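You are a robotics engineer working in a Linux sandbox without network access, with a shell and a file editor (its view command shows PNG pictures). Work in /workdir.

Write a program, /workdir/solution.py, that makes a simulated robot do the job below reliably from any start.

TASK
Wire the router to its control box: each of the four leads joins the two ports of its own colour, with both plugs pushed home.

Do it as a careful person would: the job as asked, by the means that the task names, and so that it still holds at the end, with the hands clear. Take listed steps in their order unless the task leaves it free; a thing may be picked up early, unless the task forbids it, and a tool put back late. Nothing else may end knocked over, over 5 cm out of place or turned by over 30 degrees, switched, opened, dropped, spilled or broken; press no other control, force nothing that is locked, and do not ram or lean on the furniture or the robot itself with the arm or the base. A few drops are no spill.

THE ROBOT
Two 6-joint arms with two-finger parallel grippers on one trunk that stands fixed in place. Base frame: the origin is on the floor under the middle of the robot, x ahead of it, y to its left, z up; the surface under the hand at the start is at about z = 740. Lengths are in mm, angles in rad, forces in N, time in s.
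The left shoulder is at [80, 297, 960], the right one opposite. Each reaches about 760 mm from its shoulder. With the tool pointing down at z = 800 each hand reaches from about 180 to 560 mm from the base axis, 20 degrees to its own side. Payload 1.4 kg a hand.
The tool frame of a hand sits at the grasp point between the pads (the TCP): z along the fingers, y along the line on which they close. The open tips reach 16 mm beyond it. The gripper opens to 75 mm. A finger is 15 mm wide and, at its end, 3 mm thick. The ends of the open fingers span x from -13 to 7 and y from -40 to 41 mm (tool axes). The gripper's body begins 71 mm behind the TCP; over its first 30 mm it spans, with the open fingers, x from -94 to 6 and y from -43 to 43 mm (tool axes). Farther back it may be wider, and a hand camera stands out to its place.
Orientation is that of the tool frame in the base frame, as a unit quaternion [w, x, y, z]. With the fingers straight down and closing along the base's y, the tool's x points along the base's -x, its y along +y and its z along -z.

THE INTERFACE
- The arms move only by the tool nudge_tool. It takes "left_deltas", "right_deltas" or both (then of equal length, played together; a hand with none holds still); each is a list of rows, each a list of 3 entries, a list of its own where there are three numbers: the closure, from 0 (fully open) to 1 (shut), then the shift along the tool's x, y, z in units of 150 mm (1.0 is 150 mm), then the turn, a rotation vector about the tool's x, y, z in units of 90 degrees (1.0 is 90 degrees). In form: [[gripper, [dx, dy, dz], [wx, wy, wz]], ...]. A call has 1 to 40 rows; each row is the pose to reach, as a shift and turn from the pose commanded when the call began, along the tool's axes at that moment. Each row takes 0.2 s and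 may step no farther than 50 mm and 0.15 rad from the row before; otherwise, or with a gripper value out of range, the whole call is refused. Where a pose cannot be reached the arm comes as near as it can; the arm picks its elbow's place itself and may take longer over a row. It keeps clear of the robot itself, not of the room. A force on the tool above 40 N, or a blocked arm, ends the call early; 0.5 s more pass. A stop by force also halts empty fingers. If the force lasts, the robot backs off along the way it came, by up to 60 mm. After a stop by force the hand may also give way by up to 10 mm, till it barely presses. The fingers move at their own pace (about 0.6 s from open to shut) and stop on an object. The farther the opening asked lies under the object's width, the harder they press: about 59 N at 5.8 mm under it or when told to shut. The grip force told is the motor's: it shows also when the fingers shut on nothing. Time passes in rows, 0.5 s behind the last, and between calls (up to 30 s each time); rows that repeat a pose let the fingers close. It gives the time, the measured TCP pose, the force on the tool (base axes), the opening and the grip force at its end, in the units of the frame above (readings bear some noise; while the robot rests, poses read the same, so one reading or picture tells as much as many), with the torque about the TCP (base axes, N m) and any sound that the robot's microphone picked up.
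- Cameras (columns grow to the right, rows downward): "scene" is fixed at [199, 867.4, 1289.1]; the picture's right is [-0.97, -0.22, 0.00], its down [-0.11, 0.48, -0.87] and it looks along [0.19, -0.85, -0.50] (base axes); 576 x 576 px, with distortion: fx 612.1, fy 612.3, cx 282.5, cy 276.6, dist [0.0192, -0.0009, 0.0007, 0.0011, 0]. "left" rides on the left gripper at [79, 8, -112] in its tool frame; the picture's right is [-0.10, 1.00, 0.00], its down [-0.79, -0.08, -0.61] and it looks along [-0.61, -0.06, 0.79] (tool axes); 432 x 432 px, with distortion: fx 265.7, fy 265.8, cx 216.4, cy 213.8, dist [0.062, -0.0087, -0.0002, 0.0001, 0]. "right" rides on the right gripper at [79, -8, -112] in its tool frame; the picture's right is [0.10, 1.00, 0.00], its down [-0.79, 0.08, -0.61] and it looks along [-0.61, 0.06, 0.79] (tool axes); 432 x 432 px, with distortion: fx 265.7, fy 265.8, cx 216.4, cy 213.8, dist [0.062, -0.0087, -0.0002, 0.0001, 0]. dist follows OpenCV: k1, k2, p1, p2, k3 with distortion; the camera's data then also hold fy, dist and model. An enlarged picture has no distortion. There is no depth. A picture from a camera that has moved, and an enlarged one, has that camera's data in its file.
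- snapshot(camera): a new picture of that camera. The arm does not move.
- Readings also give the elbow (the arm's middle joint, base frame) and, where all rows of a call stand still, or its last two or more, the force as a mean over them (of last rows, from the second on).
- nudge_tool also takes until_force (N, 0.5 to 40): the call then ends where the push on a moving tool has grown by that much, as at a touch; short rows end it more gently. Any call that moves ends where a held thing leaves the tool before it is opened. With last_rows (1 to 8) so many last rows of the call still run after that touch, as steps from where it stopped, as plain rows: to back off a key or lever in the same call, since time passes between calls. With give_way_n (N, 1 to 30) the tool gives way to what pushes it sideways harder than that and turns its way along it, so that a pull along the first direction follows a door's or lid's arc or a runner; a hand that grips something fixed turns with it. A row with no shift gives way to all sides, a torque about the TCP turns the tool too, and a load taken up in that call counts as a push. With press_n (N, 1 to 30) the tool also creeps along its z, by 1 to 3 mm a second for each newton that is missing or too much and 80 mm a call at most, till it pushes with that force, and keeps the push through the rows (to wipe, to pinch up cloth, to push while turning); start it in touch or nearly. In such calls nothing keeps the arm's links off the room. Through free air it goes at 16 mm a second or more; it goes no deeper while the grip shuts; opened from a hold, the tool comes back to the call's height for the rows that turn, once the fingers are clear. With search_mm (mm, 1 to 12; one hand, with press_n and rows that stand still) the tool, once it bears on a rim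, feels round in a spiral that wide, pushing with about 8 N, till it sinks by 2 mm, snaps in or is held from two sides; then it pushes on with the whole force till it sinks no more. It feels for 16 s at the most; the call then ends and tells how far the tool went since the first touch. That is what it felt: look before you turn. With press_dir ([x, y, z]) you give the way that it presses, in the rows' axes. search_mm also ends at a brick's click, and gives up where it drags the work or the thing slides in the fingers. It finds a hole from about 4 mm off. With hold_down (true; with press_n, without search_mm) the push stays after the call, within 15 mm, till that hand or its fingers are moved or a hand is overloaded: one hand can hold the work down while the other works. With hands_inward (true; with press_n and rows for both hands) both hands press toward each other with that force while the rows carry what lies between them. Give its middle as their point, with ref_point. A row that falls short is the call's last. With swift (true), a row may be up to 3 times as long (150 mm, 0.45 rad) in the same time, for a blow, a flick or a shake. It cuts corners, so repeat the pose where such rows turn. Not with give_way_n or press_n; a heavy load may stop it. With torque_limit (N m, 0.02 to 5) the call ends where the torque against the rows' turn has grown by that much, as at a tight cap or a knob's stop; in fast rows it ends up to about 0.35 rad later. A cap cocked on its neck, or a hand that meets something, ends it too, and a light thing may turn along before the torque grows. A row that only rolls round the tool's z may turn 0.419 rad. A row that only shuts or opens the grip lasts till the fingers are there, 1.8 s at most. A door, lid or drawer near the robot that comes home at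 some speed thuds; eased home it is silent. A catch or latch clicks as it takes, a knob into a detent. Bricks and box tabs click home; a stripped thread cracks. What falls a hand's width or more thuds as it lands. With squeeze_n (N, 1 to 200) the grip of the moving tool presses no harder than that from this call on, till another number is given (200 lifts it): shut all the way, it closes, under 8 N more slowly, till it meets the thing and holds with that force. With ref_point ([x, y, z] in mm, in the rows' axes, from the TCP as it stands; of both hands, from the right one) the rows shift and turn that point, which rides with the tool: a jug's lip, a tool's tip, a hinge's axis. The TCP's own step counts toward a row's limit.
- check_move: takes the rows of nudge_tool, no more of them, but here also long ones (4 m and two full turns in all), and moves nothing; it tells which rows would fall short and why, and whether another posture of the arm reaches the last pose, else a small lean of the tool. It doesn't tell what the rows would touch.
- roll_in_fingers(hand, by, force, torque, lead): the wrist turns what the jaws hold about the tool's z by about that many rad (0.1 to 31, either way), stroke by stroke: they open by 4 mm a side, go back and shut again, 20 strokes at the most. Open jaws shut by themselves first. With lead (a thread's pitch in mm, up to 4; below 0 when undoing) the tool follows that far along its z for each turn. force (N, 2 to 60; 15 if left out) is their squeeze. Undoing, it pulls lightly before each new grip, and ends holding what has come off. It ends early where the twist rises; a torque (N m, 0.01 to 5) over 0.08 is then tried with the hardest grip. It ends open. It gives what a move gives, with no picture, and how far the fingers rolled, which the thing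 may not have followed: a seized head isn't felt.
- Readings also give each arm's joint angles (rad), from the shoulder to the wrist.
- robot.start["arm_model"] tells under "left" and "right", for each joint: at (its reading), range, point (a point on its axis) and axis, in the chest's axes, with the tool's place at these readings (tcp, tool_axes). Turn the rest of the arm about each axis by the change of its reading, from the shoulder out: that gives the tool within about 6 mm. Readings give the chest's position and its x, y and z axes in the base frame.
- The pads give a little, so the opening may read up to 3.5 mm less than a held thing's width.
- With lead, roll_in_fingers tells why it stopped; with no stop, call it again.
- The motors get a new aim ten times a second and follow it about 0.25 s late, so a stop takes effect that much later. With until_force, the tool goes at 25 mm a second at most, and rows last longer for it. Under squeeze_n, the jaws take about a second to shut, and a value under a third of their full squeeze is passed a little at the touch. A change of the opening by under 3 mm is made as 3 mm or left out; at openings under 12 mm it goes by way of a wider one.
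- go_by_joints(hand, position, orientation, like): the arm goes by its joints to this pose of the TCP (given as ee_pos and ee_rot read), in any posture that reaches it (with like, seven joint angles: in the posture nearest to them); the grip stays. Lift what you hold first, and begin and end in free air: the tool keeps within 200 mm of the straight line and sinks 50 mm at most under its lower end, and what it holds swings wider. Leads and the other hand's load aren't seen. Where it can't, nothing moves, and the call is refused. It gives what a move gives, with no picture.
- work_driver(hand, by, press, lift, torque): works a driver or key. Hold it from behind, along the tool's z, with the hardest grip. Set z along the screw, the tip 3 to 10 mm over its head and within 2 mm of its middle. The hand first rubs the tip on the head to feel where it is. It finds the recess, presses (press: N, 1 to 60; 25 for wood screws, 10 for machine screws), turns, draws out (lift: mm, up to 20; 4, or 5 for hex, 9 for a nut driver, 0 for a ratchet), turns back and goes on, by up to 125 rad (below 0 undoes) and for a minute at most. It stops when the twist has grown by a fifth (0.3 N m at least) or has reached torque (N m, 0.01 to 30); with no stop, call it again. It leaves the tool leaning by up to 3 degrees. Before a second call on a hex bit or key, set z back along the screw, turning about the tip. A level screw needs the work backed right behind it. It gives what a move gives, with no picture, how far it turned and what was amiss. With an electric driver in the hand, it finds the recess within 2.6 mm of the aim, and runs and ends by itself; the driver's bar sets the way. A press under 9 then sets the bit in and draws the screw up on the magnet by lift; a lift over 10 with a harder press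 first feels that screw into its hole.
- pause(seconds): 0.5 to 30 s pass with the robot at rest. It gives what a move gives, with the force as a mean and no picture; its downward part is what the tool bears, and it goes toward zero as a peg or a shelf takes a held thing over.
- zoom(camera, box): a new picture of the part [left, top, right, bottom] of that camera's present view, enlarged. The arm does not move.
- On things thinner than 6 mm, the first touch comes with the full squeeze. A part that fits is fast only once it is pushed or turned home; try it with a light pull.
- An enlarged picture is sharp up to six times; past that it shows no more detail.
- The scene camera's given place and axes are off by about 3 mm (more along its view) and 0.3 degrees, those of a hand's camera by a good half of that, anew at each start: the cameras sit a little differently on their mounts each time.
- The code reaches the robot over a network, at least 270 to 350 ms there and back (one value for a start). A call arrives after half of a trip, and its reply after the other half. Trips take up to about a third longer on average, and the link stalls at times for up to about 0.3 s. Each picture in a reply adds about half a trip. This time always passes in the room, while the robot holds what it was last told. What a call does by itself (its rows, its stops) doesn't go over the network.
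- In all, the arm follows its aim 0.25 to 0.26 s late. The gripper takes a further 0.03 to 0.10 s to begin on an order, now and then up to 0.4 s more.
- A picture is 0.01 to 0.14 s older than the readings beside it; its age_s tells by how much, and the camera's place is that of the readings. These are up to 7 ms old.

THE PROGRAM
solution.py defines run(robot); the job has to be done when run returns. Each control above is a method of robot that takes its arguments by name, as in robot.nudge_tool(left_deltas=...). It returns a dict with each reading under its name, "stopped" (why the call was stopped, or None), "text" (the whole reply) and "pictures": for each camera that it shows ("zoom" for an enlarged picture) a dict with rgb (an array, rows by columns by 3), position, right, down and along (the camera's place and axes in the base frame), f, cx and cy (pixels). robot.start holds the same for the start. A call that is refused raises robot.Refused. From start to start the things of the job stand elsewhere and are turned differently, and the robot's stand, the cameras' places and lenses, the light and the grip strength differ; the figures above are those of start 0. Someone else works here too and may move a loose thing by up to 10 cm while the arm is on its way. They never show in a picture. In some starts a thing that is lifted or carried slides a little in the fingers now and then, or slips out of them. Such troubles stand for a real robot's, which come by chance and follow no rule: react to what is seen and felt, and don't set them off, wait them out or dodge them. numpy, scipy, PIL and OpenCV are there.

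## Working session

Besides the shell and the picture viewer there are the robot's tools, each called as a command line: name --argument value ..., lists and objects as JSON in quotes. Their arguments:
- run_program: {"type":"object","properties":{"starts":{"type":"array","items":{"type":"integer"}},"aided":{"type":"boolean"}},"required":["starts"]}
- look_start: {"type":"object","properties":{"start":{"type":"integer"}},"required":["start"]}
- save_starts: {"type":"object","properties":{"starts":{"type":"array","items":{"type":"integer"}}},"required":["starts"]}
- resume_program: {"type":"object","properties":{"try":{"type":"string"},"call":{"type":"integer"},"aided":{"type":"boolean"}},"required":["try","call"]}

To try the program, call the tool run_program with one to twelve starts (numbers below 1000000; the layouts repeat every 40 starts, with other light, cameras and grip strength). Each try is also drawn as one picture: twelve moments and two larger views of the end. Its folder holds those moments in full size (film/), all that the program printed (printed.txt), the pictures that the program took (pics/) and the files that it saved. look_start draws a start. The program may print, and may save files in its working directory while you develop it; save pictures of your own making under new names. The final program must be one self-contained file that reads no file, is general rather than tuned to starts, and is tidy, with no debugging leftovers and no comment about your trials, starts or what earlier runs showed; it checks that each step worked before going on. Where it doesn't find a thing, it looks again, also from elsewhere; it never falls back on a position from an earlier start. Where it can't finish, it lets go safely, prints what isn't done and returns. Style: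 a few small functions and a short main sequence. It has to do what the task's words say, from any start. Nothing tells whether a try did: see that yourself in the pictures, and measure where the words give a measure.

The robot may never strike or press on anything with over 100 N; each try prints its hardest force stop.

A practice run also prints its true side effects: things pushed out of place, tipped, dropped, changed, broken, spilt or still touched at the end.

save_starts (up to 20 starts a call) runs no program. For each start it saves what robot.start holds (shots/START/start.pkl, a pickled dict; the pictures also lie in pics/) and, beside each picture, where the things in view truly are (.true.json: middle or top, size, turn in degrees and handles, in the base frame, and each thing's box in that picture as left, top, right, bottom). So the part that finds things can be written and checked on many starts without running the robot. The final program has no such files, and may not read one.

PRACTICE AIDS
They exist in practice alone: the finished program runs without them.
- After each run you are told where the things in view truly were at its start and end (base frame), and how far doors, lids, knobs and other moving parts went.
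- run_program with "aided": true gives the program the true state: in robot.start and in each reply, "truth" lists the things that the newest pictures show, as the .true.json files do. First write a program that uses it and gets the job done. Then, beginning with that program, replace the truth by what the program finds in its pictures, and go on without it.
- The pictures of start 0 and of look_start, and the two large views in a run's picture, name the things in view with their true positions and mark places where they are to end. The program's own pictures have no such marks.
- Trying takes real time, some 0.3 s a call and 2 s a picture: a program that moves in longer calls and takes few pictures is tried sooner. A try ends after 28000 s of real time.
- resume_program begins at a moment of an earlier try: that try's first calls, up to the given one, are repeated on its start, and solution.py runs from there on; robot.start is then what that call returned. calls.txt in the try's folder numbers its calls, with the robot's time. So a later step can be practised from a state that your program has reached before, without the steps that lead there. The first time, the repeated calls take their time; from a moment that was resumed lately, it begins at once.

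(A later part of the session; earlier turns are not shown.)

```bash
cd /workdir && ls src tmp runs && wc -l src/*.py && cat mk.sh && cat src/a_geom.py src/b_view.py
```

```text
runs:
002_start1
004_start0
005_start0
006_start0
007_start0
008_start0
009_start0
010_start0
011_start0
012_start0
013_start0
014_start0
014_start1
014_start2
014_start3
015_start0
015_start1
015_start2
015_start3
015_start4
015_start5
016_start0

src:
a_geom.py
b_view.py
c_model.py
d_arm.py
e_find.py
f_pick.py
g_job.py

tmp:
a2.py
base.py
c1.py
c2.py
d1.py
dbg.py
dev.py
e.py
e2.py
ed.py
exp_id.py
expbase.py
feas.py
g1.py
g2.py
h1.py
h2.py
h3.py
h4.py
k2.py
k3.py
kin.py
log.sh
m_left_0.png
m_left_12.png
m_right_0.png
m_right_12.png
m_scene_0.png
m_scene_12.png
m_scene_18.png
m_scene_6.png
mont.py
plot.py
rep.py
src_v1
t.png
t1.py
tile.py
v0.py
   92 src/a_geom.py
  104 src/b_view.py
  167 src/c_model.py
  169 src/d_arm.py
  134 src/e_find.py
  112 src/f_pick.py
  192 src/g_job.py
  970 total
cat src/[a-y]_*.py tmp/dbg.py > solution.py
import collections
import itertools

import cv2
import numpy as np
from scipy import ndimage
from scipy.optimize import nnls
from scipy.spatial.transform import Rotation

X, Y, Z = np.eye(3)
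inv = np.linalg.inv
norm = np.linalg.norm


def pose(place=(0, 0, 0), turn=(0, 0, 0)):
    """A 4x4 transform from a place and a rotation vector or matrix."""
    T = np.eye(4)
    turn = np.asarray(turn, float)
    T[:3, :3] = turn if turn.ndim == 2 else cv2.Rodrigues(turn)[0]
    T[:3, 3] = place
    return T


def rotvec(T):
    return Rotation.from_matrix(T[:3, :3]).as_rotvec()


def carry(T, points):
    return np.asarray(points, float) @ T[:3, :3].T + T[:3, 3]


def gap(A, B):
    """The shift and turn, in the outer frame, that lead from pose A to pose B."""
    return np.r_[B[:3, 3] - A[:3, 3], rotvec(B @ inv(A))]


def shifted(T, step):
    """Pose T shifted, and turned about its own place, along the outer axes."""
    step = np.r_[step, np.zeros(6 - len(step))]
    return pose(T[:3, 3] + step[:3], pose(turn=step[3:])[:3, :3] @ T[:3, :3])


def heading(T):
    return np.arctan2(T[1, 0], T[0, 0])


def hand_pose(place, yaw, tilt):
    """The tool with its fingers down, tipped forward by tilt and facing yaw."""
    return pose(place, yaw * Z) @ pose(turn=(np.pi - tilt) * Y)


class Chain:
    """The kinematics of one arm."""
    JOINTS = [0, 1, 3, 4, 5, 6]

    def __init__(self, start, side):
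        model = start["arm_model"][side]
        self.at, self.range, points, axes = (np.array(model[key], float)[self.JOINTS]
                                             for key in ("at", "range", "point", "axis"))
        chest = pose(start["chest position"], np.array(start["chest axes"]).T)
        self.points = carry(chest, points)
        self.axes = axes @ chest[:3, :3].T / norm(axes, axis=1)[:, None]
        self.tool = chest @ pose(model["tcp"], Rotation.from_matrix(np.array(model["tool_axes"]).T).as_matrix())

    def forward(self, q):
        """The tool's pose and its Jacobian (mm and rad)."""
        T, points, axes = np.eye(4), [], []
        for point, axis, angle in zip(self.points, self.axes, q - self.at):
            points.append(carry(T, point))
            axes.append(T[:3, :3] @ axis)
            T = T @ pose(point, axis * angle) @ pose(-point)
        T = T @ self.tool
        return T, np.c_[np.cross(axes, T[:3, 3] - np.array(points)), axes].T

    def inverse(self, T, q, margin=0.0):
        """Joint angles for a pose, and by how much (mm) they miss it.

        With a margin, the joints stay that far from their stops and the elbow stays bent.
        """
        weight = np.array([1, 1, 1, 200, 200, 200])
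        low, high = self.range[:, 0] + margin, self.range[:, 1] - margin
        low[2] += 0.38 * (margin > 0)
        for _ in range(30):
            here, J = self.forward(q)
            miss, J = gap(here, T) * weight, J * weight[:, None]
            pull = J.T @ miss
            J[:, (q <= low) & (pull < 0) | (q >= high) & (pull > 0)] = 0
            step = np.linalg.solve(J.T @ J + 20 * np.eye(6), J.T @ miss)
            q, last = np.clip(q + step / max(1, abs(step).max() / 0.3), low, high), q
            if abs(q - last).max() < 2e-5:
                break
        return q, norm(miss)


# ---------------------------------------------------------------- pictures

COLOURS = {  # hue, its tolerance (degrees), least saturation
    "yellow": (49, 11, 0.52), "red": (358, 16, 0.48), "green": (133, 30, 0.38), "blue": (222, 18, 0.52)}


class View:
    """A picture with its camera. T is the camera's pose as the arm reads it."""

    def __init__(self, reply):
        picture = next(iter(reply["pictures"].values()))
        self.rgb = picture["rgb"].astype(np.float32)
        self.size = np.array(self.rgb.shape[1::-1])
        axes = np.array([picture["right"], picture["down"], picture["along"]]).T
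        self.T = pose(picture["position"], Rotation.from_matrix(axes).as_matrix())
        self.f = np.array([picture["f"], picture.get("fy", picture["f"])])
        self.centre = np.array([picture["cx"], picture["cy"]])
        self.k1, self.k2 = picture.get("dist", np.zeros(2))[:2]
        self.hsv = cv2.cvtColor(cv2.GaussianBlur(self.rgb, (0, 0), 0.7) / 255, cv2.COLOR_RGB2HSV)
        self.masks = {colour: self.mask(*limits) for colour, limits in COLOURS.items()}
        r, g, b = self.layers = np.moveaxis(cv2.GaussianBlur(self.rgb, (0, 0), 0.6), -1, 0)
        self.strengths = {"red": r - np.maximum(g, b), "green": g - np.maximum(r, b),
                          "blue": b - np.maximum(r, g), "yellow": np.minimum(r, g) - b}

    def mask(self, hue, tolerance, saturation):
        h, s, v = np.moveaxis(self.hsv, -1, 0)
        vivid = (s * np.maximum(1, v / 0.65) > saturation) & (v > 0.13)
        return (vivid & (abs((h - hue + 180) % 360 - 180) < tolerance)).astype(np.float32)

    def project(self, points):
        """Pixels of points given in the camera's frame."""
        flat = points[..., :2] / np.maximum(points[..., 2:], 1)
        r2 = np.minimum((flat ** 2).sum(-1, keepdims=True), 3)
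        return self.centre + self.f * flat * (1 + self.k1 * r2 + self.k2 * r2 ** 2)

    def pixels(self, points):
        """Pixels of points given in the base frame."""
        return self.project(carry(inv(self.T), points))


def sample(image, pixels, outside=0.0):
    return ndimage.map_coordinates(image, [pixels[..., 1], pixels[..., 0]], order=1, cval=outside)


def find_edges(view, colour, pixels, normals, reach, faint):
    """How far out along each normal the nearest border of that colour lies (nan: none).

    With faint, any contrast counts where the colour's own border is lost in reflections.
    """
    steps = np.arange(-reach - 4, reach + 4.01, 0.5)
    lines, rows = pixels[:, None] + steps[:, None] * normals[:, None], np.arange(len(pixels))

    def slope(level):
        return ndimage.gaussian_filter1d(level, 1.6, axis=1, order=1)

    def nearest(contrast, allowed):
        mid = contrast[:, 8:-8]
        peaks = allowed & (mid > contrast[:, 7:-9]) & (mid >= contrast[:, 9:-7])
        at = np.argmin(np.where(peaks, abs(steps[8:-8]), 1e9), axis=1)
        a, b, c = (contrast[rows, at + 8 + k] for k in (-1, 0, 1))
        return np.where(peaks[rows, at], steps[at + 8] + 0.25 * (a - c) / np.minimum(a - 2 * b + c, -1e-6), np.nan)

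    level = sample(view.strengths[colour], lines, np.nan)
    fall, inner, outer = -slope(level), level[:, 2:-14], level[:, 14:-2]
    offsets = nearest(fall, (fall[:, 8:-8] > 2) & (inner > 18) & (inner - outer > 16) & (outer < 0.55 * inner))
    if faint:
        change = norm([slope(sample(layer, lines, np.nan)) for layer in view.layers], axis=0)
        strong = change[:, 8:-8] > np.maximum(3, 0.5 * change[:, 8:-8].max(1, keepdims=True))
        offsets = np.where(np.isnan(offsets), nearest(change, strong), offsets)
    return offsets


def fit_outline(view, outline, guess, spread, reach, faint=0):
    """Fits a thing's pose in the base frame to its coloured borders, up to reach pixels from guess.

    outline(view, T) lists (colour, points, pixel normals). The fit is drawn toward guess, whose
    uncertainty along and about its own axes is spread. Once the reach has shrunk to faint, faint
    borders count too. Gives the pose and the share of the outline that matched.
    """
    T, prior = guess, 1 / np.asarray(spread, float) ** 2
    for reach in [r for r in (40, 24, 16, 10, 6, 4, 3, 3) if r <= reach]:
        parts = outline(view, T)
        points, normals = (np.vstack([part[k] for part in parts]) for k in (1, 2))
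        offsets = np.concatenate([find_edges(view, colour, view.pixels(carry(T, p)), n, reach, reach <= faint)
                                  for colour, p, n in parts])
        found = np.isfinite(offsets)
        if found.sum() < 12:
            return T, 0.0
        points, normals = points[found], normals[found]
        aims = (view.pixels(carry(T, points)) * normals).sum(1) + offsets[found]

        def misses(T):
            return (view.pixels(carry(T, points)) * normals).sum(1) - aims

        for scale in np.geomspace(reach / 2, max(reach / 6, 0.35), 4):
            miss = misses(T)
            J = np.array([misses(T @ pose(e[:3], e[3:])) - miss for e in np.eye(6) * 1e-4]).T * 1e4
            weight = 1 / (1 + (miss / scale) ** 2) ** 2 / max(scale, 1) ** 2
            step = np.linalg.solve(J.T * weight @ J + np.diag(prior),
                                   -J.T @ (weight * miss) + prior * gap(np.eye(4), inv(T) @ guess))
            T = T @ pose(step[:3], step[3:])
    return T, (abs(misses(T)) < 0.8).sum() / len(found)
```

```bash
cd /workdir && cat src/c_model.py src/d_arm.py
```

```text
# ---------------------------------------------------------------- the things
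# A plug's frame sits in the middle of its body's front face, a port's in its mouth; x points inward.

BODY_LENGTH, BODY_HEIGHT = 32.0, 16.0
SLEEVE_LENGTH, SLEEVE_RADII = 12.0, (5.0, 3.2)
BODY_WIDTH = {"yellow": 16.0, "red": 16.0, "green": 16.0, "blue": 18.0}
BODY_ROUND = {"yellow": 4.15, "red": 4.15, "green": 4.15, "blue": 2.85}
PIN_LENGTH = {"yellow": 10.0, "red": 10.0, "green": 14.0, "blue": 13.0}
PORT_PITCH, PLATE_HALF, STRIPE, PANEL_TOP = 46.0, (18.0, 15.0), (3.0, 13.0), 23.0
TABLE, PORT_HEIGHT = 740.0, 785.0
LYING = TABLE + BODY_HEIGHT / 2
MIDDLE = pose(-BODY_LENGTH / 2 * X)
PORT_Y = PORT_PITCH * (1.5 - np.arange(4))


def plug_hulls(colour):
    """Points on the plug's two convex parts, its body and its sleeve."""
    k = np.arange(700) + 0.5
    height, angle = 1 - k / 350, k * np.pi * (3 - np.sqrt(5))
    ball = np.c_[height, np.sqrt(1 - height ** 2)[:, None] * np.c_[np.cos(angle), np.sin(angle)]]
    half = np.array([BODY_LENGTH, BODY_WIDTH[colour], BODY_HEIGHT]) / 2
    body = np.sign(ball) * (half - BODY_ROUND[colour]) + BODY_ROUND[colour] * ball - half[0] * X
    angle = np.linspace(0, 2 * np.pi, 48, endpoint=False)
    ring = np.c_[0 * angle, np.cos(angle), np.sin(angle)]
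    sleeve = np.vstack([ring * SLEEVE_RADII[0], ring * SLEEVE_RADII[1] - SLEEVE_LENGTH * X]) - BODY_LENGTH * X
    return body, sleeve


def plug_outline(colour):
    hulls = plug_hulls(colour)

    def outline(view, T):
        rims = []
        for hull in hulls:
            pixels = view.pixels(carry(T, hull)).astype(np.float32)
            order = cv2.convexHull(pixels, returnPoints=False)[:, 0]
            rims.append((hull[np.r_[order, order[0]]], pixels[np.r_[order, order[0]]]))
        parts = []
        for (points, pixels), (_, other), count in zip(rims, rims[::-1], (130, 50)):
            way = np.r_[0, np.cumsum(norm(np.diff(pixels, axis=0), axis=1))]
            at = np.linspace(0, way[-1], count, endpoint=False)
            side = np.diff(pixels, axis=0)[np.searchsorted(way, at, "right") - 1]
            normals = side[:, ::-1] * [1, -1] / norm(side, axis=1)[:, None]
            points = np.array([np.interp(at, way, c) for c in points.T]).T
            free = [cv2.pointPolygonTest(other, tuple(p), True) < -2 for p in view.pixels(carry(T, points))]
            free &= points[:, 0] > 0.7 - BODY_LENGTH - SLEEVE_LENGTH
            parts.append((colour, points[free], normals[free]))
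        return parts
    return outline


def panel_outline(order):
    """The borders of a panel's four plates and of the stripes on its top, from left to right."""
    (wide, high), along = PLATE_HALF, np.linspace(-0.75, 0.75, 10)[:, None]
    sides = [(s * high * Z + along * wide * Y, s * Y) for s in (1, -1)]
    sides += [(s * wide * Y + along * high * Z, -s * Z) for s in (1, -1)]
    sides += [(x * X + PANEL_TOP * Z + along * wide * Y, s * Y) for x, s in zip(STRIPE, (-1, 1))]
    points = np.vstack([side[0] for side in sides])
    tangents = np.repeat([side[1] for side in sides], len(along), axis=0)

    def outline(view, T):
        parts = []
        for colour, y in zip(order, PORT_Y):
            side = view.pixels(carry(T, points + y * Y + tangents)) - view.pixels(carry(T, points + y * Y))
            parts.append((colour, points + y * Y, side[:, ::-1] * [-1, 1] / norm(side, axis=1)[:, None]))
        return parts
    return outline


class Panel:
    """A row of four ports: its pose, its colours from left to right, and how far each plug stands out."""

    def __init__(self, T, order):
        self.T, self.order, self.outline, self.gaps, self.arm = T, order, panel_outline(order), {}, None

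    def place(self, colour):
        return pose(PORT_Y[self.order.index(colour)] * Y)

    def port(self, colour):
        return self.T @ self.place(colour)

    def is_home(self, colour):
        return self.gaps.get(colour, np.inf) < 1.5

    def blocks(self):
        """The space (lowest and highest corner) that the box behind the panel and its plugs take up."""
        plugs = [([-44 - self.gaps[colour], y - 9, -8], [0, y + 9, 8])
                 for colour, y in zip(self.order, PORT_Y) if colour in self.gaps]
        return np.array([([0, -102, TABLE - PORT_HEIGHT], [250, 102, PANEL_TOP])] + plugs, float)


def corners(low, high):
    return np.array(list(itertools.product(*zip(low, high))), float)


def level_grid(middle, half, height, cell):
    xs, ys = (np.arange(m - h, m + h, cell) for m, h in zip(middle, half))
    return np.stack(np.broadcast_arrays(xs[:, None], ys, height), -1)


def spot_panels(view):
    """Rows of four plates in a picture, the clearest first."""
    found, cell = [], PORT_PITCH / 16
    for yaw in np.radians([0, -12, 12, -24, 24]):
        grid = carry(pose(turn=yaw * Z), level_grid((560, view.T[1, 3]), (220, 480), PORT_HEIGHT, cell))
        plates, pixels = {}, view.pixels(grid)
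        for colour, mask in view.masks.items():
            level = sample(mask, pixels)
            flank = cv2.blur(level, (3, 7))
            plates[colour] = cv2.blur(level, (11, 7)) - (np.roll(flank, 9, 1) + np.roll(flank, -9, 1)) / 2
        for order in itertools.permutations(COLOURS):
            row = np.array([np.roll(plates[colour], -round(y / cell), 1) for colour, y in zip(order, PORT_Y)])
            score = (row.mean(0) + row.min(0)) / 2
            at = np.unravel_index(score.argmax(), score.shape)
            found.append((score[at], pose(grid[at], yaw * Z), order))
    panels = []
    for score, T, order in sorted(found, key=lambda entry: -entry[0]):
        if score > 0.45 and all(norm(T[:3, 3] - panel.T[:3, 3]) > 150 for panel in panels):
            panels.append(Panel(T, order))
    return panels


def plug_pattern(yaw, cell):
    """Weights that answer to a plug seen from above: its colour on body and sleeve, none around them."""
    along, across = np.moveaxis(carry(pose(turn=-yaw * Z), level_grid((1, 1), (41, 41), 0, cell)), -1, 0)[:2]
    across = abs(across)
    zones = [(1.0, (abs(along) < 14) & (across < 6.5)), (0.3, (abs(along + 25) < 7) & (across < 2.5)),
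             (-0.7, (abs(along) < 16) & (abs(across - 17) < 3)), (-0.3, (abs(along + 29) < 6) & (abs(across - 12) < 3)),
             (-0.4, (abs(along - 29) < 5) & (across < 8))]
    return sum(weight * zone / zone.sum() for weight, zone in zones).astype(np.float32)


def spot_plugs(view, colour, middle, half, hidden=(), least=0.7):
    """Where plugs of that colour seem to lie on the table within half of middle, the likeliest first.

    hidden lists the corners of things that are to be overlooked.
    """
    mask, cell = view.masks[colour].copy(), 2.0
    for points in hidden:
        cv2.fillConvexPoly(mask, cv2.convexHull(view.pixels(points).clip(-3000, 3000).astype(np.int32)), 0)
    grid = level_grid(middle, np.add(half, 40), LYING, cell)
    level, yaws = sample(mask, view.pixels(grid)), np.radians(np.arange(0, 360, 10))
    scores = np.array([cv2.filter2D(level, -1, plug_pattern(yaw, cell)) for yaw in yaws])
    best = scores.max(0) * (abs(grid[..., :2] - middle[:2]) <= half).all(-1)
    plugs = []
    while best.max() > least and len(plugs) < 4:
        i, j = np.unravel_index(best.argmax(), best.shape)
        plugs.append(pose(grid[i, j], yaws[scores[:, i, j].argmax()] * Z) @ inv(MIDDLE))
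        away = norm(grid - grid[i, j], axis=-1)
        best[(away < 24) | (away < 70) & (best < 1)] = 0
    return plugs


def aim_at_panel(view, panel, T):
    """Shifts a rough panel pose across the picture until its plates cover their colours."""
    score, reach = 0, int(0.24 * view.f[0])
    for colour, y in zip(panel.order, PORT_Y):
        plate = np.zeros(view.size[::-1], np.float32)
        for grow, weight in ((5, -0.8), (0, 1)):
            half = np.r_[0, np.add(PLATE_HALF, grow)]
            cv2.fillConvexPoly(plate, cv2.convexHull(view.pixels(carry(T, corners(-half, half) + y * Y)).astype(np.int32)), weight)
        score = score + cv2.matchTemplate(np.pad(view.masks[colour], reach), plate, cv2.TM_CCORR)
    shift = np.array(cv2.minMaxLoc(score)[3]) - reach
    ray = carry(inv(view.T), T[:3, 3])
    return view.T @ pose(np.r_[shift / view.f * ray[2], 0]) @ inv(view.T) @ T


# ---------------------------------------------------------------- the arms

FULL_OPENING, SAFE_HEIGHT = 75.0, 880.0
STIFFNESS = np.array([80, 80, 80, 10, 10, 10]) * 1e3  # of the joints, N mm / rad
CARE = np.array([0.4, 1, 1, 30, 30, 30])  # how much a plug's errors count, per mm and rad


class Setback(Exception):
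    """A step did not work out, so the plug has to be looked for anew."""


def slack(q):
    """How far friction holds each joint behind its order (rad)."""
    return np.array([7, 14 + 19 * np.sin(abs(q[1])), 17, 16, 12, 10]) * 1e-3


def steadiest_change(J, step, lead, limit):
    """The joint change for a small step. Joints rather keep their direction, as turning round is inexact."""
    J, best = J * CARE[:, None], (np.inf, None)
    for way in np.array(list(itertools.product((1, -1), repeat=6))):
        size, miss = nnls(np.vstack([J * way, 8 * np.eye(6)]), np.r_[CARE * step, np.zeros(6)], maxiter=100)
        doubt = 0.1 * (way * limit - lead) * norm(J, axis=0)
        best = min(best, (np.hypot(miss, norm(doubt[size > 0])), way * size), key=lambda entry: entry[0])
    return best[1]


class Arm:
    """One arm, ordered joint by joint so that friction and softness can be made up for.

    Each joint's order exceeds its measured angle q by lead (friction) and load (a push that is asked for).
    """

    def __init__(self, robot, side):
        self.robot, self.side, self.chain = robot, side, Chain(robot.start, side)
        self.sign = 1 if side == "left" else -1
        self.opening, self.error, self.parked = FULL_OPENING, np.eye(4), False
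        self.take(robot.start)
        self.slacken()
        self.lens = View({"pictures": {side: robot.start["pictures"][side]}})
        self.camera = inv(self.T) @ self.lens.T

    def take(self, reply):
        w, x, y, z = reply[self.side + "_ee_rot"]
        self.T = pose(reply[self.side + "_ee_pos"], Rotation.from_quat([x, y, z, w]).as_matrix())
        self.q = self.chain.inverse(self.T, np.array(reply[self.side + "_joint angles"])[Chain.JOINTS])[0]
        self.width, self.heard, self.reply = reply[self.side + "_width"], reply.get("heard") or "", reply

    def slacken(self):
        """After a stop, the robot's order is the measured pose."""
        self.order, self.lead, self.load = self.q.copy(), np.zeros(6), np.zeros(6)

    def sync(self):
        """Gives the present order anew as an absolute pose, since nudges only add to the last."""
        T = self.chain.forward(self.order)[0]
        x, y, z, w = Rotation.from_matrix(T[:3, :3]).as_quat()
        was = self.T  #D
        try:
            self.take(self.robot.go_by_joints(hand=self.side, position=T[:3, 3].tolist(), orientation=[w, x, y, z],
                                              like=list(self.reply[self.side + "_joint angles"])))
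        except self.robot.Refused:
            print('REFUSED sync')  #D
            return
        if norm(gap(was, self.T)[:3]) > 3: say(self, 'SYNC moved', gap(was, self.T) * DEG, (self.order - self.q) * 1e3)  #D
        self.lead = np.clip(self.order - self.q, -slack(self.q), slack(self.q))

    def play(self, orders, **options):
        """Plays joint orders, one a row. False if the robot stopped on the way."""
        steps, self.error, self.parked = [], np.eye(4), False
        for order in np.clip(orders, *self.chain.range.T):
            last = steps[-1] if steps else self.order
            step = self.chain.forward((last + order) / 2)[1] @ (order - last)
            count = int(max(norm(step[:3]) / 46, norm(step[3:]) / 0.135, abs(order - last).max() / 0.25)) + 1
            steps += list(np.linspace(last, order, count + 1)[1:])
        for first in range(0, len(steps), 40):
            origin, part = inv(self.chain.forward(self.order)[0]), steps[first:first + 40]
            rows = [[1 - self.opening / FULL_OPENING, (D[:3, 3] / 150).tolist(), (rotvec(D) * 2 / np.pi).tolist()]
                    for D in (origin @ self.chain.forward(order)[0] for order in part)]
            self.take(self.robot.nudge_tool(**{self.side + "_deltas": rows}, **options))
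            self.order = part[-1]
            if self.reply["stopped"]:
                say(self, 'STOP')  #D
                self.slacken()
                return False
        return True

    def travel(self, *goals, speed=40.0):
        """Moves along straight lines, by speed mm a row. False if the robot stopped on the way."""
        T, q, orders = self.T, self.q, []
        for goal in goals:
            step = gap(T, goal)
            count = int(max(norm(step[:3]) / speed, norm(step[3:]) / 0.11)) + 1
            for k in range(1, count + 1):
                q, last = self.chain.inverse(shifted(T, step * k / count), q, 0.05)[0], q
                self.lead = np.where(abs(q - last) > 1e-3, np.sign(q - last) * slack(q), self.lead)
                orders.append(q + self.lead)
            T = goal
        self.load = np.zeros(6)
        return self.play(orders + orders[-1:] * 3)

    def adjust(self, part, goal, force=0, gain=0.9):
        """Moves a part that rides with the tool a little toward goal, pushing along goal's x with force."""
        J, limit, before = self.chain.forward(self.q)[1], slack(self.q), self.q
        J[:3] += np.cross(J[3:].T, part[:3, 3] - self.T[:3, 3]).T
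        J = np.kron(np.eye(2), goal[:3, :3].T) @ J
        change = gain * steadiest_change(J, gap(inv(goal) @ part, np.eye(4)), self.lead, limit)
        load = J[0] * force / STIFFNESS
        lead = np.where(abs(change) > 3e-4, 0.9 * np.sign(change) * limit + 0.1 * self.lead, self.lead)
        order = self.order + change + lead - self.lead + load - self.load
        ramp = np.linspace(self.order, order, int(abs(load - self.load).max() / 0.04) + 2)[1:]
        self.load = load
        if self.play([*ramp, order, order]):
            moved = self.q - before
            self.lead = np.clip(lead + change - moved, -limit, limit)
            if not force:
                self.lead = np.where(abs(moved) > 1.5e-3, np.sign(moved) * limit, self.lead)

    def settle(self, part, goal, tolerance):
        """Adjusts until a part, given in the tool's frame, is at goal by the readings."""
        for _ in range(3):
            if norm(CARE * gap(inv(goal) @ self.T @ part, np.eye(4))) > tolerance:
                self.adjust(self.T @ part, goal)

    def relax(self):
        """Stops pushing."""
        order, self.load = self.order - self.load, np.zeros(6)
        self.play(np.linspace(self.order, order, 4))

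    def grip(self, opening):
        self.opening = opening
        self.play([self.order] * 5)

    def holds(self, colour):
        return self.opening == 0 and abs(self.width + 1 - BODY_WIDTH[colour]) < 1.5

    def reaches(self, *goals):
        """Whether the tool can take these poses with room to spare in the joints."""
        q = self.chain.at
        for goal in goals:
            q, miss = self.chain.inverse(goal, q, 0.1)
            if miss > 0.5:
                return False
        return True

    def look(self, points=None, margin=0):
        """A picture, enlarged to the given points."""
        if points is None:
            view = View(self.robot.snapshot(camera=self.side))
        else:
            self.lens.T = self.error @ self.T @ self.camera
            pixels = np.clip(self.lens.pixels(points), 0, self.lens.size)
            half = np.clip(np.ptp(pixels, axis=0).max() / 2 + margin, 36, self.lens.size.min() / 2)
            middle = np.clip((pixels.min(0) + pixels.max(0)) / 2, half, self.lens.size - half)
            view = View(self.robot.zoom(camera=self.side, box=np.r_[middle - half, middle + half].round().tolist()))
        view.T = self.error @ self.T @ self.camera
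        return view

    def rise(self, goal):
        """Goes up above everything on the table, and from there to goal."""
        up = shifted(self.T, max(SAFE_HEIGHT - self.T[2, 3], 0) * Z)
        self.opening = FULL_OPENING if self.T[2, 3] > SAFE_HEIGHT - 20 else self.opening
        arrived = self.travel(up, goal)
        self.sync()
        return arrived

    def park(self):
        if not self.parked:
            self.parked = self.rise(hand_pose((290, 470 * self.sign, 1010), 0.3 * self.sign, 0.1))
```

```bash
cd /workdir && cat src/e_find.py src/f_pick.py
```

```text
# ---------------------------------------------------------------- finding things

def plug_corners(plug):
    return carry(plug, corners((-44, -9, -8), (8, 9, 8)))


def fit_plug(view, colour, guess, spread, reach):
    """A plug's pose, and a score (0 to 1) for how well its outline and its sleeve are seen."""
    T, share = fit_outline(view, plug_outline(colour), guess, spread, reach)
    sleeve = carry(T, np.linspace(-36, -46, 6)[:, None] * X)
    return T, share * (0.5 + 0.5 * sample(view.masks[colour], view.pixels(sleeve)).mean())


def best_fit(fits):
    return max(fits, key=lambda fit: fit[1])


def overlook(arm, x, y):
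    """Takes a wide picture of the table in front of a panel at about x, y."""
    arm.rise(hand_pose((250, y, 1020), 0, np.arctan2(x - 135, 315) - 0.56))
    if arm.width < FULL_OPENING - 5:
        arm.grip(FULL_OPENING)
    return arm.look()


def level(eye, T):
    """The turn about the eye that makes a panel seen at T level and brings it to its true height."""
    error = np.eye(4)
    for _ in range(3):
        slopes = np.cross([T[:3, 3] - eye, T[:3, 1]], Z)[:, :2]
        turn = pose(eye, np.r_[np.linalg.solve(slopes, [PORT_HEIGHT - T[2, 3], -T[2, 1]]), 0]) @ pose(-eye)
        T, error = turn @ T, turn @ error
    return error


def measure_gaps(view, panel, T):
    """Notes which ports of a panel seen at T hold a plug, and how far each stands out."""
    panel.gaps = {}
    for colour in COLOURS:
        port = T @ panel.place(colour)
        plug, score = best_fit(fit_plug(view, colour, port @ pose(-x * X), [3, 0.3, 0.3, 0.02, 0.02, 0.02], 4)
                               for x in (0, 4, 8, 12))
        if score > 0.3:
            panel.gaps[colour] = -(inv(port) @ plug)[0, 3]
        if score > 0.15: print(colour, '%.2f %.1f' % (score, -(inv(port) @ plug)[0, 3]), end='; ')  #D


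def measure_panel(arm, view, panel):
    """Measures a panel from above, and learns from it how the camera truly leans."""
    spread = [30, 30, 30, 0.1, 0.1, 0.1]
    rough = fit_outline(view, panel.outline, aim_at_panel(view, panel, panel.T), spread, 6)[0]
    close = arm.look(carry(rough, corners((-45, -100, -15), (15, 100, 23))))
    T, share = fit_outline(close, panel.outline, rough, spread, 10)
    draw(close, panel.outline, T, 'panel')  #D
    if share < 0.4:
        print('PANEL unclear', share)  #D
        return False
    measure_gaps(close, panel, T)
    arm.error = level(view.T[:3, 3], T)
    view.T, T = arm.error @ view.T, arm.error @ T
    panel.T = pose(T[:3, 3], heading(T) * Z)
    print('panel', panel.order[0], round(share, 2), show(T))  #D
    return True


def find_panels(arms):
    """Both panels, the left one first."""
    panels = []
    for (x, y), (arm, other) in itertools.product([(650, 170), (560, 60), (650, 320), (480, 200)], [arms, arms[::-1]]):
        other.park()
        view = overlook(arm, x, y * arm.sign)
        panel = next((panel for panel in spot_panels(view)
                      if all(norm(panel.T[:3, 3] - known.T[:3, 3]) > 150 for known in panels)), None)
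        if panel and measure_panel(arm, view, panel):
            panels.append(panel)
        if len(panels) == 2:
            panels.sort(key=lambda panel: -panel.T[1, 3])
            panels[0].arm, panels[1].arm = arms
            return panels
    raise Setback("the two rows of ports were not found")


def survey(arms, panel, aside=0):
    """Measures a panel anew, and gives a wide picture of the table before it."""
    next(arm for arm in arms if arm is not panel.arm).park()
    view = overlook(panel.arm, panel.T[0, 3], panel.T[1, 3] + aside * panel.arm.sign)
    measure_panel(panel.arm, view, panel)
    return view


def spot_loose(view, colour, panels, viewed):
    """Where plugs of that colour seem to lie in the survey of one panel."""
    hidden = [carry(panel.T, corners(low - margin, high + margin)) for panel in panels for low, high in panel.blocks()
              for margin in [np.array([2, 2, 2] if panel is viewed else [15, 30, 5])]]
    return spot_plugs(view, colour, viewed.T[:3, 3] - 130 * X, (190, 380), hidden)


def lead_order(arms, panels):
    """The colours, beginning with the lead that lies nearest to the ports, so that none gets covered."""
    view = survey(arms, panels[0])
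    spots = {colour: spot_loose(view, colour, panels, panels[0]) for colour in COLOURS}
    return sorted(COLOURS, key=lambda colour: -spots[colour][0][0, 3] if spots[colour] else 0)


def measure_lying(view, colour, rough):
    """The pose of a lying plug, which may point either way, and its score."""
    best = (rough, 0)
    for guess in (rough, rough @ MIDDLE @ pose(turn=np.pi * Z) @ inv(MIDDLE)):
        reach = 8 * view.f[0] / norm(guess[:3, 3] - view.T[:3, 3])
        T, score = fit_plug(view, colour, guess, [15, 15, 15, 0.07, 0.07, 0.3], reach)
        if abs((T @ MIDDLE)[2, 3] - LYING) < 25:
            best = best_fit([best, (T, score)])
        if best[1] > 0.6:
            break
    draw(view, plug_outline(colour), best[0], 'plug'); print('plug', colour, round(best[1], 2), show(best[0]))  #D
    return best


def find_plug(arms, panels, panel, colour):
    """The plug for a port: the one that sits in it, else the loose one farthest toward the panel's side."""
    for viewed, aside in itertools.product([panel] + [p for p in panels if p is not panel], (0, 110, -110)):
        view, found = survey(arms, viewed, aside), None
        if colour in panel.gaps:
            return panel.port(colour) @ pose(-panel.gaps[colour] * X)
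        for rough in spot_loose(view, colour, panels, viewed):
            if found is None or (rough[1, 3] - found[1, 3]) * panel.arm.sign > 100:
                plug, score = measure_lying(viewed.arm.look(plug_corners(rough), 12), colour, rough)
                if score > 0.5:
                    found = pose(np.r_[plug[:2, 3], LYING], heading(plug) * Z)
        if found is not None:
            return found
    raise Setback("no loose plug was seen")


# ---------------------------------------------------------------- taking a plug

GRASP = hand_pose((-23, 0, 12.5), 0, np.radians(32))  # the tool in the frame of the plug it holds
Grasp = collections.namedtuple("Grasp", "cost swing pose opening")


def hand_points(opening):
    """Points on the fingers, the gripper's body and the camera, in the tool's frame."""
    rims = [(8, -5, opening / 2 + 3, 16), (8, -35, opening / 2 + 12, -25), (6, -70, opening / 2 + 25, -70),
            (6, -94, 45, -72), (100, 65, 30, -97)]
    return np.array([(x, y, z) for back, front, half, z in rims
                     for x in np.linspace(back, front, 4) for y in (-half, 0, half)])


def clearance(points, panels):
    """How near the points come to the boxes and to what is plugged into them."""
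    return min(np.maximum(low - local, local - high).max(1).min()
               for panel in panels for local in [carry(inv(panel.T), points)] for low, high in panel.blocks())


def best_grasp(arm, plug, panels, like=0):
    """The easiest way to take a lying plug. The hand may stand swung against it, as the fingers turn it."""
    ways = [Grasp(np.inf, 0, GRASP, 0)]
    for swing in np.radians([0, 8, -8, 15, -15, 22, -22, 30, -30, 38, -38, 45, -45]):
        grasp, opening = MIDDLE @ pose(turn=swing * Z) @ inv(MIDDLE) @ GRASP, 31 + 18 * abs(swing)
        if arm.reaches(plug @ grasp, shifted(plug @ grasp, 60 * Z)):
            room = clearance(carry(plug @ grasp, hand_points(opening)), panels)
            cost = np.degrees(abs(swing) + abs(swing - like)) / 2 + 6 * max(10 - room, 0)
            ways.append(Grasp(cost, swing, grasp, opening))
    return min(ways, key=lambda way: way.cost)


def reaches_port(arm, port, grasp=GRASP):
    return arm.reaches(*(port @ pose(x * X) @ grasp for x in (-70, 30)))


def choose_arm(arms, plug, port, panels):
    """The arm that takes the plug most easily, best one that also reaches the port."""
    costs = {arm: best_grasp(arm, plug, panels).cost + 10 * (arm.sign * (port[1, 3] + plug[1, 3]) < 0)
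             + 45 * (not reaches_port(arm, port)) for arm in arms}
    print('costs', {a.side: round(c) if c < 1e9 else 'x' for a, c in costs.items()})  #D
    if min(costs.values()) == np.inf:
        raise Setback("the plug is out of reach")
    return min(arms, key=costs.get)


def upright(plug):
    """A lying plug's pose with no more lean than the readings' error accounts for."""
    flat = pose(plug[:3, 3], heading(plug) * Z)
    return flat @ MIDDLE @ pose(turn=np.clip(rotvec(inv(flat) @ plug), -0.1, 0.1)) @ inv(MIDDLE)


def close_in(arm, colour, plug, panels):
    """Brings the open fingers down around a lying plug, looking again on the way."""
    way = best_grasp(arm, plug, panels)
    arm.rise(shifted(plug @ way.pose, 110 * Z))
    view = arm.look(plug_corners(plug), 75)
    guesses = spot_plugs(view, colour, (plug @ MIDDLE)[:3, 3], (70, 70), least=0.5) + [plug]
    for height in (45, 16, 0):
        plug, score = best_fit(measure_lying(view, colour, guess) for guess in guesses)
        if height:
            way = best_grasp(arm, upright(plug), panels, way.swing)
        if score < 0.45 or way.cost == np.inf:
            raise Setback("the plug is not clearly seen within reach")
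        arm.opening, goal = way.opening, upright(plug) @ pose(height * Z)
        if not arm.travel(goal @ way.pose, speed=max(height / 2, 8)):
            raise Setback("the hand met something")
        say(arm, 'down', height, 'swing', round(np.degrees(way.swing)), gap(arm.T, goal @ way.pose) * DEG)  #D
        arm.settle(inv(way.pose), goal, 1.3 + height / 6)
        if height:
            view, guesses = arm.look(plug_corners(plug), 25), [plug]
    return way


def pick(arm, colour, plug, panels):
    """Takes a lying plug and lifts it. Gives the place where it lay between the shut fingers."""
    way = close_in(arm, colour, plug, panels)
    arm.grip(0)
    say(arm, 'shut')  #D
    if not arm.holds(colour):
        arm.look(plug_corners(arm.T @ inv(GRASP)), 20)  #D
        if arm.width > BODY_WIDTH[colour] and way.swing:
            arm.travel(shifted(arm.T, np.r_[0, 0, 2, 0, 0, 1.3 * way.swing]), speed=10)
        let_go(arm)
        raise Setback("the fingers did not shut flat on the plug")
    place = arm.T @ inv(GRASP)
    arm.travel(shifted(arm.T, 50 * Z), speed=15)
    return place


def let_go(arm):
    arm.grip(max(arm.width + 13, 30))
    arm.travel(arm.T @ pose(-45 * Z), speed=12)


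def put_down(arm, held, place):
    """Lays the held plug on the table."""
    goal = place @ pose(Z) @ inv(held)
    back = shifted(arm.T, min(goal[0, 3] - arm.T[0, 3], 0) * X + max(goal[2, 3] + 50 - arm.T[2, 3], 0) * Z)
    arm.travel(back, shifted(goal, 50 * Z), speed=20)
    arm.travel(goal, speed=10)
    say(arm, 'put down', show(place))  #D


def handover_place(arm, other, place, port, panels):
    """A place on the way to the port where one arm can lay the plug down for the other."""
    step = gap(place, port @ pose((-130, 0, place[2, 3] - PORT_HEIGHT)))
    places = [shifted(place, step * part) for part in np.linspace(0.2, 1, 9)]
    costs = [best_grasp(other, p, panels).cost + 2 * k if arm.reaches(p @ GRASP) else np.inf for k, p in enumerate(places)]
    return places[np.argmin(costs)] if min(costs) < np.inf else place
```

```bash
cd /workdir && cat src/g_job.py tmp/dbg.py tmp/rep.py tmp/log.sh tmp/tile.py tmp/dev.py
```

```text
# ---------------------------------------------------------------- plugging in

class Insertion:
    """A plug on its way into a port, both followed in the hand's pictures.

    held is the plug's pose in the tool's frame, T the panel's as the arm sees it from where it stands.
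    """

    def __init__(self, arm, panel, colour):
        self.arm, self.panel, self.colour = arm, panel, colour
        self.held, self.T, self.length = inv(GRASP), panel.T, PIN_LENGTH[colour]

    def port(self):
        return self.T @ self.panel.place(self.colour)

    def tip(self):
        return self.arm.T @ self.held @ pose(self.length * X)

    def goal(self, tip):
        """The tool's pose that puts the pin's tip there in the port's frame."""
        return self.port() @ pose(tip - self.length * X) @ inv(self.held)

    def fit_held(self, view, reach):
        spread = [4, 1.5, 4, 0.02, 0.1, 0.02]
        T, share = fit_outline(view, plug_outline(self.colour), self.arm.T @ self.held, spread, reach, reach)
        return inv(self.arm.T) @ T, share - reach / 400

    def see_plug(self, view=None):
        """Measures how the plug sits in the fingers, unless the given picture shows it unmoved."""
        if not self.arm.holds(self.colour):
            raise Setback("the plug has left the fingers")
        if view:
            held, share = self.fit_held(view, 4)
            draw(view, plug_outline(self.colour), self.arm.T @ held, 'both', True, over=True)  #D
            if share > 0.55 and norm((inv(self.held) @ held)[:3, 3]) < 1:
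                return
        view = self.arm.look(plug_corners(self.arm.T @ self.held), 12)
        held, share = best_fit(self.fit_held(view, reach) for reach in (6, 16, 40))
        draw(view, plug_outline(self.colour), self.arm.T @ held, 'held', True); print('held', round(share, 2), show(GRASP @ held))  #D
        if share < 0.3:
            raise Setback("the plug is not clearly seen in the fingers")
        self.held = held

    def see_panel(self, afresh=False):
        if afresh:
            view = self.arm.look()
            self.T = aim_at_panel(view, self.panel, self.T)
        else:
            inward = -np.sign(self.panel.place(self.colour)[1, 3]) * 20
            view = self.arm.look(carry(self.port(), corners((0, inward - 70, -15), (0, inward + 70, 23))))
        self.T, share = fit_outline(view, self.panel.outline, self.T, [10, 10, 10, 0.1, 0.1, 0.1], 10 if afresh else 16)
        draw(view, self.panel.outline, self.T, 'port', keep=True); self.share = share  #D
        if share < 0.15:
            raise Setback("the panel is not clearly seen")
        return view

    def look(self):
        """The pin's tip in the port's frame."""
        self.see_plug(self.see_panel())
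        say(self.arm, 'tip', show(inv(self.port()) @ self.tip()), '%.2f' % self.share)  #D
        return (inv(self.port()) @ self.tip())[:3, 3]

    def check_hold(self):
        """Makes sure that the plug can go home as it is held."""
        home = self.panel.port(self.colour) @ inv(self.held)
        if clearance(carry(home, hand_points(BODY_WIDTH[self.colour])), [self.panel]) < 2 or not self.arm.reaches(home):
            raise Setback("the plug sits badly in the fingers")

    def bring(self):
        """Carries the plug to a hand's breadth before its port."""
        self.see_plug()
        self.check_hold()
        front = self.goal(np.array([-48, 0, 6]))
        if not self.arm.travel(shifted(self.arm.T, min(front[0, 3] - self.arm.T[0, 3], 0) * X), front, speed=20):
            raise Setback("the way to the port was cut short")
        self.arm.sync()
        self.see_panel(afresh=True)
        self.see_plug()
        self.check_hold()

    def retake(self):
        """Takes hold of a plug that sits in its port but is not home."""
        depth = (self.length - self.panel.gaps.pop(self.colour)) * X
        self.arm.rise(self.goal(depth) @ pose((20, 0, -70)))
        self.see_panel(afresh=True)
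        self.arm.opening = 30
        for back in (45, 20, 0):
            self.see_panel()
            self.arm.travel(self.goal(depth) @ pose(-back * Z), speed=10)
        self.see_panel()
        self.arm.settle(self.held, self.goal(depth) @ self.held, 1.3)
        self.arm.grip(0)
        self.see_plug()

    def enter(self, offset):
        """Feeds the pin into the hole, always moving forward. False if it has missed."""
        self.arm.travel(self.goal(offset - 20 * X), speed=10)
        for _ in range(10):
            tip = self.look()
            miss = norm((tip - offset)[1:])
            if tip[0] > 2:
                return True
            if tip[0] > 0 and miss < 0.6:
                break
            depth = 3 if miss < 0.6 and tip[0] > -5 else tip[0] + max(1.5, -tip[0] / 2)
            self.arm.adjust(self.tip(), self.port() @ pose(offset + depth * X))
        print('   force 8')  #D
        self.arm.adjust(self.tip(), self.port() @ pose(offset + 2 * X), 8)
        return self.look()[0] > 1.8

    def push(self):
        """Pushes ever harder until the plug snaps home. False if it does not."""
        self.check_hold()
        for force in (10, 19, 25, 30, 34):
            tip = (inv(self.port()) @ self.tip())[:3, 3]
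            print('   force', force)  #D
            self.arm.adjust(self.tip(), self.port() @ pose(tip + X), force, 0.7)
            snapped = bool(self.arm.heard)
            if self.look()[0] > self.length - (2 if snapped else 0.7):
                return True
        return False

    def plug_in(self, entered):
        """Tries the hole's middle first, then a little to each side."""
        for offset in np.array([(0, 0, 0), (0, 0, 0), (0, 0, 1.2), (0, 0, -1.2), (0, 1.2, 0), (0, -1.2, 0)]):
            if (entered or self.enter(offset)) and self.push():
                self.panel.gaps[self.colour] = 0.0
                return
            self.arm.relax()
            self.arm.travel(self.goal(offset - 38 * X), speed=10)
            self.arm.sync()
            entered = False
        raise Setback("the plug does not go in")


def connect(arms, panels, panel, colour):
    """One try at getting a port its plug. The hand ends empty."""
    plug, port = find_plug(arms, panels, panel, colour), panel.port(colour)
    if panel.is_home(colour):
        return
    entered = colour in panel.gaps
    arm = max(arms, key=lambda arm: 2 * reaches_port(arm, port) + (arm is panel.arm)) if entered \
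        else choose_arm(arms, plug, port, panels)
    other, insertion = next(other for other in arms if other is not arm), Insertion(arm, panel, colour)
    other.park()
    place = port @ pose((-130, 0, LYING - PORT_HEIGHT)) if entered else pick(arm, colour, plug, panels)
    try:
        if not entered and not reaches_port(arm, port):
            insertion.see_plug()
            place = handover_place(arm, other, place, port, panels)
            raise Setback("only the other arm reaches the port")
        insertion.retake() if entered else insertion.bring()
        insertion.plug_in(entered)
    finally:
        arm.relax()
        if arm.opening == 0 and arm.width > 8 and not panel.is_home(colour):
            put_down(arm, insertion.held, place)
        let_go(arm)


def wire(arms, panels):
    """Plugs lead after lead, then checks all ports and goes over those that are not home."""
    ports = list(itertools.product(lead_order(arms, panels), panels))
    for _ in range(3):
        for (colour, panel), attempt in itertools.product(ports, range(4)):
            if not panel.is_home(colour):
                try:
                    print('=====', colour, panel.arm.side, attempt)  #D
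                    connect(arms, panels, panel, colour)
                except Setback as setback:
                    print(f"{colour} plug, {panel.arm.side} box: {setback}")
        for panel in panels:
            survey(arms, panel)
        ports = [(colour, panel) for colour, panel in ports if not panel.is_home(colour)]
        if not ports:
            break
    return [f"{colour} plug at the {panel.arm.side} box" for colour, panel in ports]


def run(robot):
    arms = [Arm(robot, "left"), Arm(robot, "right")]
    try:
        for arm in arms:
            arm.sync()
        undone = wire(arms, find_panels(arms))
    except (Setback, robot.Refused) as reason:
        undone = [f"the wiring, as {reason}"]
    for arm in arms:
        arm.park()
    print("Not done: " + "; ".join(undone) if undone else "All eight plugs are home.")


np.set_printoptions(precision=1,suppress=True,linewidth=200)
DEG=np.array([1,1,1,57.296,57.296,57.296])
NP=[0];IM=[None]
def show(T): return '(%.1f %.1f %.1f | %.1f %.1f %.1f)'%(*T[:3,3],*Rotation.from_matrix(T[:3,:3]).as_euler('xyz',degrees=True))
def draw(view,outline,T,tag,faint=False,keep=False,over=False):
    im=IM[0] if over else view.rgb.astype(np.uint8).copy()
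    for c,p,n in outline(view,T):
        uv=view.pixels(carry(T,p));off=find_edges(view,c,uv,n,3,faint)
        for u,o in zip(uv,off): cv2.circle(im,tuple(np.round(u).clip(-9,999).astype(int)),1,(0,0,0) if np.isnan(o) else (255,255,255) if abs(o)<.8 else (255,0,255),-1)
    IM[0]=im
    if not over: NP[0]+=1
    cv2.imwrite('d%03d.jpg'%(NP[0]),im[...,::-1]);print('[%d]'%NP[0],end=' ') if not over else 0
def say(a,*k):
    r=a.reply;s=a.side
    print('%.0fs'%r['time'],s[0],*k,'F',np.array(r[s+'_contact_force']).round(),'w',a.width,r['stopped'] or '',a.heard)
import builtins
def print(*k,**o):
    with open('log.txt','a') as f: builtins.print(*k,**o,file=f)
    if k and isinstance(k[0],str) and (k[0].startswith(('Not done','All eight'))): builtins.print(*k)
def rep(f,a,b):
    p='/workdir/src/'+f;s=open(p).read()
    assert s.count(a)==1,(f,s.count(a),a)
    open(p,'w').write(s.replace(a,b))
def cut(f,a,z,b):
    p='/workdir/src/'+f;s=open(p).read()
    i=s.index(a);j=s.index(z,i+1) if z else len(s)
    open(p,'w').write(s[:i]+b+s[j:])
sed -e 's/stopped in row \([0-9]*\) ([a-z]* hand): the arm was blocked[^;]*; the commanded pose is now the measured one/BLK\1/' $1/log.txt | grep -v -e levelled -e 'STOP.*BLK' | awk '/^   force/{printf "\nf%s ",$2;p=1;next}{printf "%s%s",p?"":"\n",$0;p=0}' | cut -c1-170
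import sys,glob,numpy as np,cv2
out=sys.argv[1];c=int(sys.argv[2]);sz=int(sys.argv[3]);fs=sys.argv[4:]
ims=[]
for f in fs:
    im=cv2.imread(f);h,w=im.shape[:2];k=sz/max(h,w);im=cv2.resize(im,(int(w*k),int(h*k)),interpolation=cv2.INTER_AREA if k<1 else cv2.INTER_CUBIC)
    b=np.zeros((sz,sz,3),np.uint8);b[:im.shape[0],:im.shape[1]]=im
    cv2.putText(b,f.split('/')[-1][:-4],(3,14),0,.5,(0,255,255),1);ims.append(b)
while len(ims)%c: ims.append(np.zeros((sz,sz,3),np.uint8))
cv2.imwrite(out,np.vstack([np.hstack(ims[i:i+c]) for i in range(0,len(ims),c)]))
import glob,pickle,json,sys
from PIL import Image
for f in sorted(glob.glob('/workdir/src/[a-y]_*.py')): exec(compile(open(f).read(),f,'exec'))
np.set_printoptions(precision=2,suppress=True,linewidth=170)
DEG=np.array([1,1,1,57.296,57.296,57.296])
def V(p): return View({'pictures':{'x':p}})
def draw(view,outline,T,k=1,im=None,faint=False):
    im=cv2.resize(view.rgb.astype(np.uint8),None,fx=k,fy=k,interpolation=cv2.INTER_CUBIC) if im is None else im
    for c,p,n in outline(view,T):
        uv=view.pixels(carry(T,p));off=find_edges(view,c,uv,n,3,faint)
        for u,o in zip(uv,off): cv2.circle(im,tuple(np.round((u+.5)*k-.5).astype(int)),1,(0,0,0) if np.isnan(o) else (255,255,255) if abs(o)<.8 else (255,0,255),-1)
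    return im
def tile(ims,c,name='/workdir/tmp/t.png',sz=None):
    if sz: ims=[cv2.resize(i,(sz,int(sz*i.shape[0]/i.shape[1])),interpolation=cv2.INTER_AREA) for i in ims]
    ims=list(ims)
    while len(ims)%c: ims.append(0*ims[0])
    Image.fromarray(np.vstack([np.hstack(ims[i:i+c]) for i in range(0,len(ims),c)])).save(name)

SC=[]
def load(f):
    p=json.load(open(f[:-4]+'.json'));p['rgb']=np.array(Image.open(f).convert('RGB'))
    return V({k:(np.array(v) if isinstance(v,list) else v) for k,v in p.items()})
```

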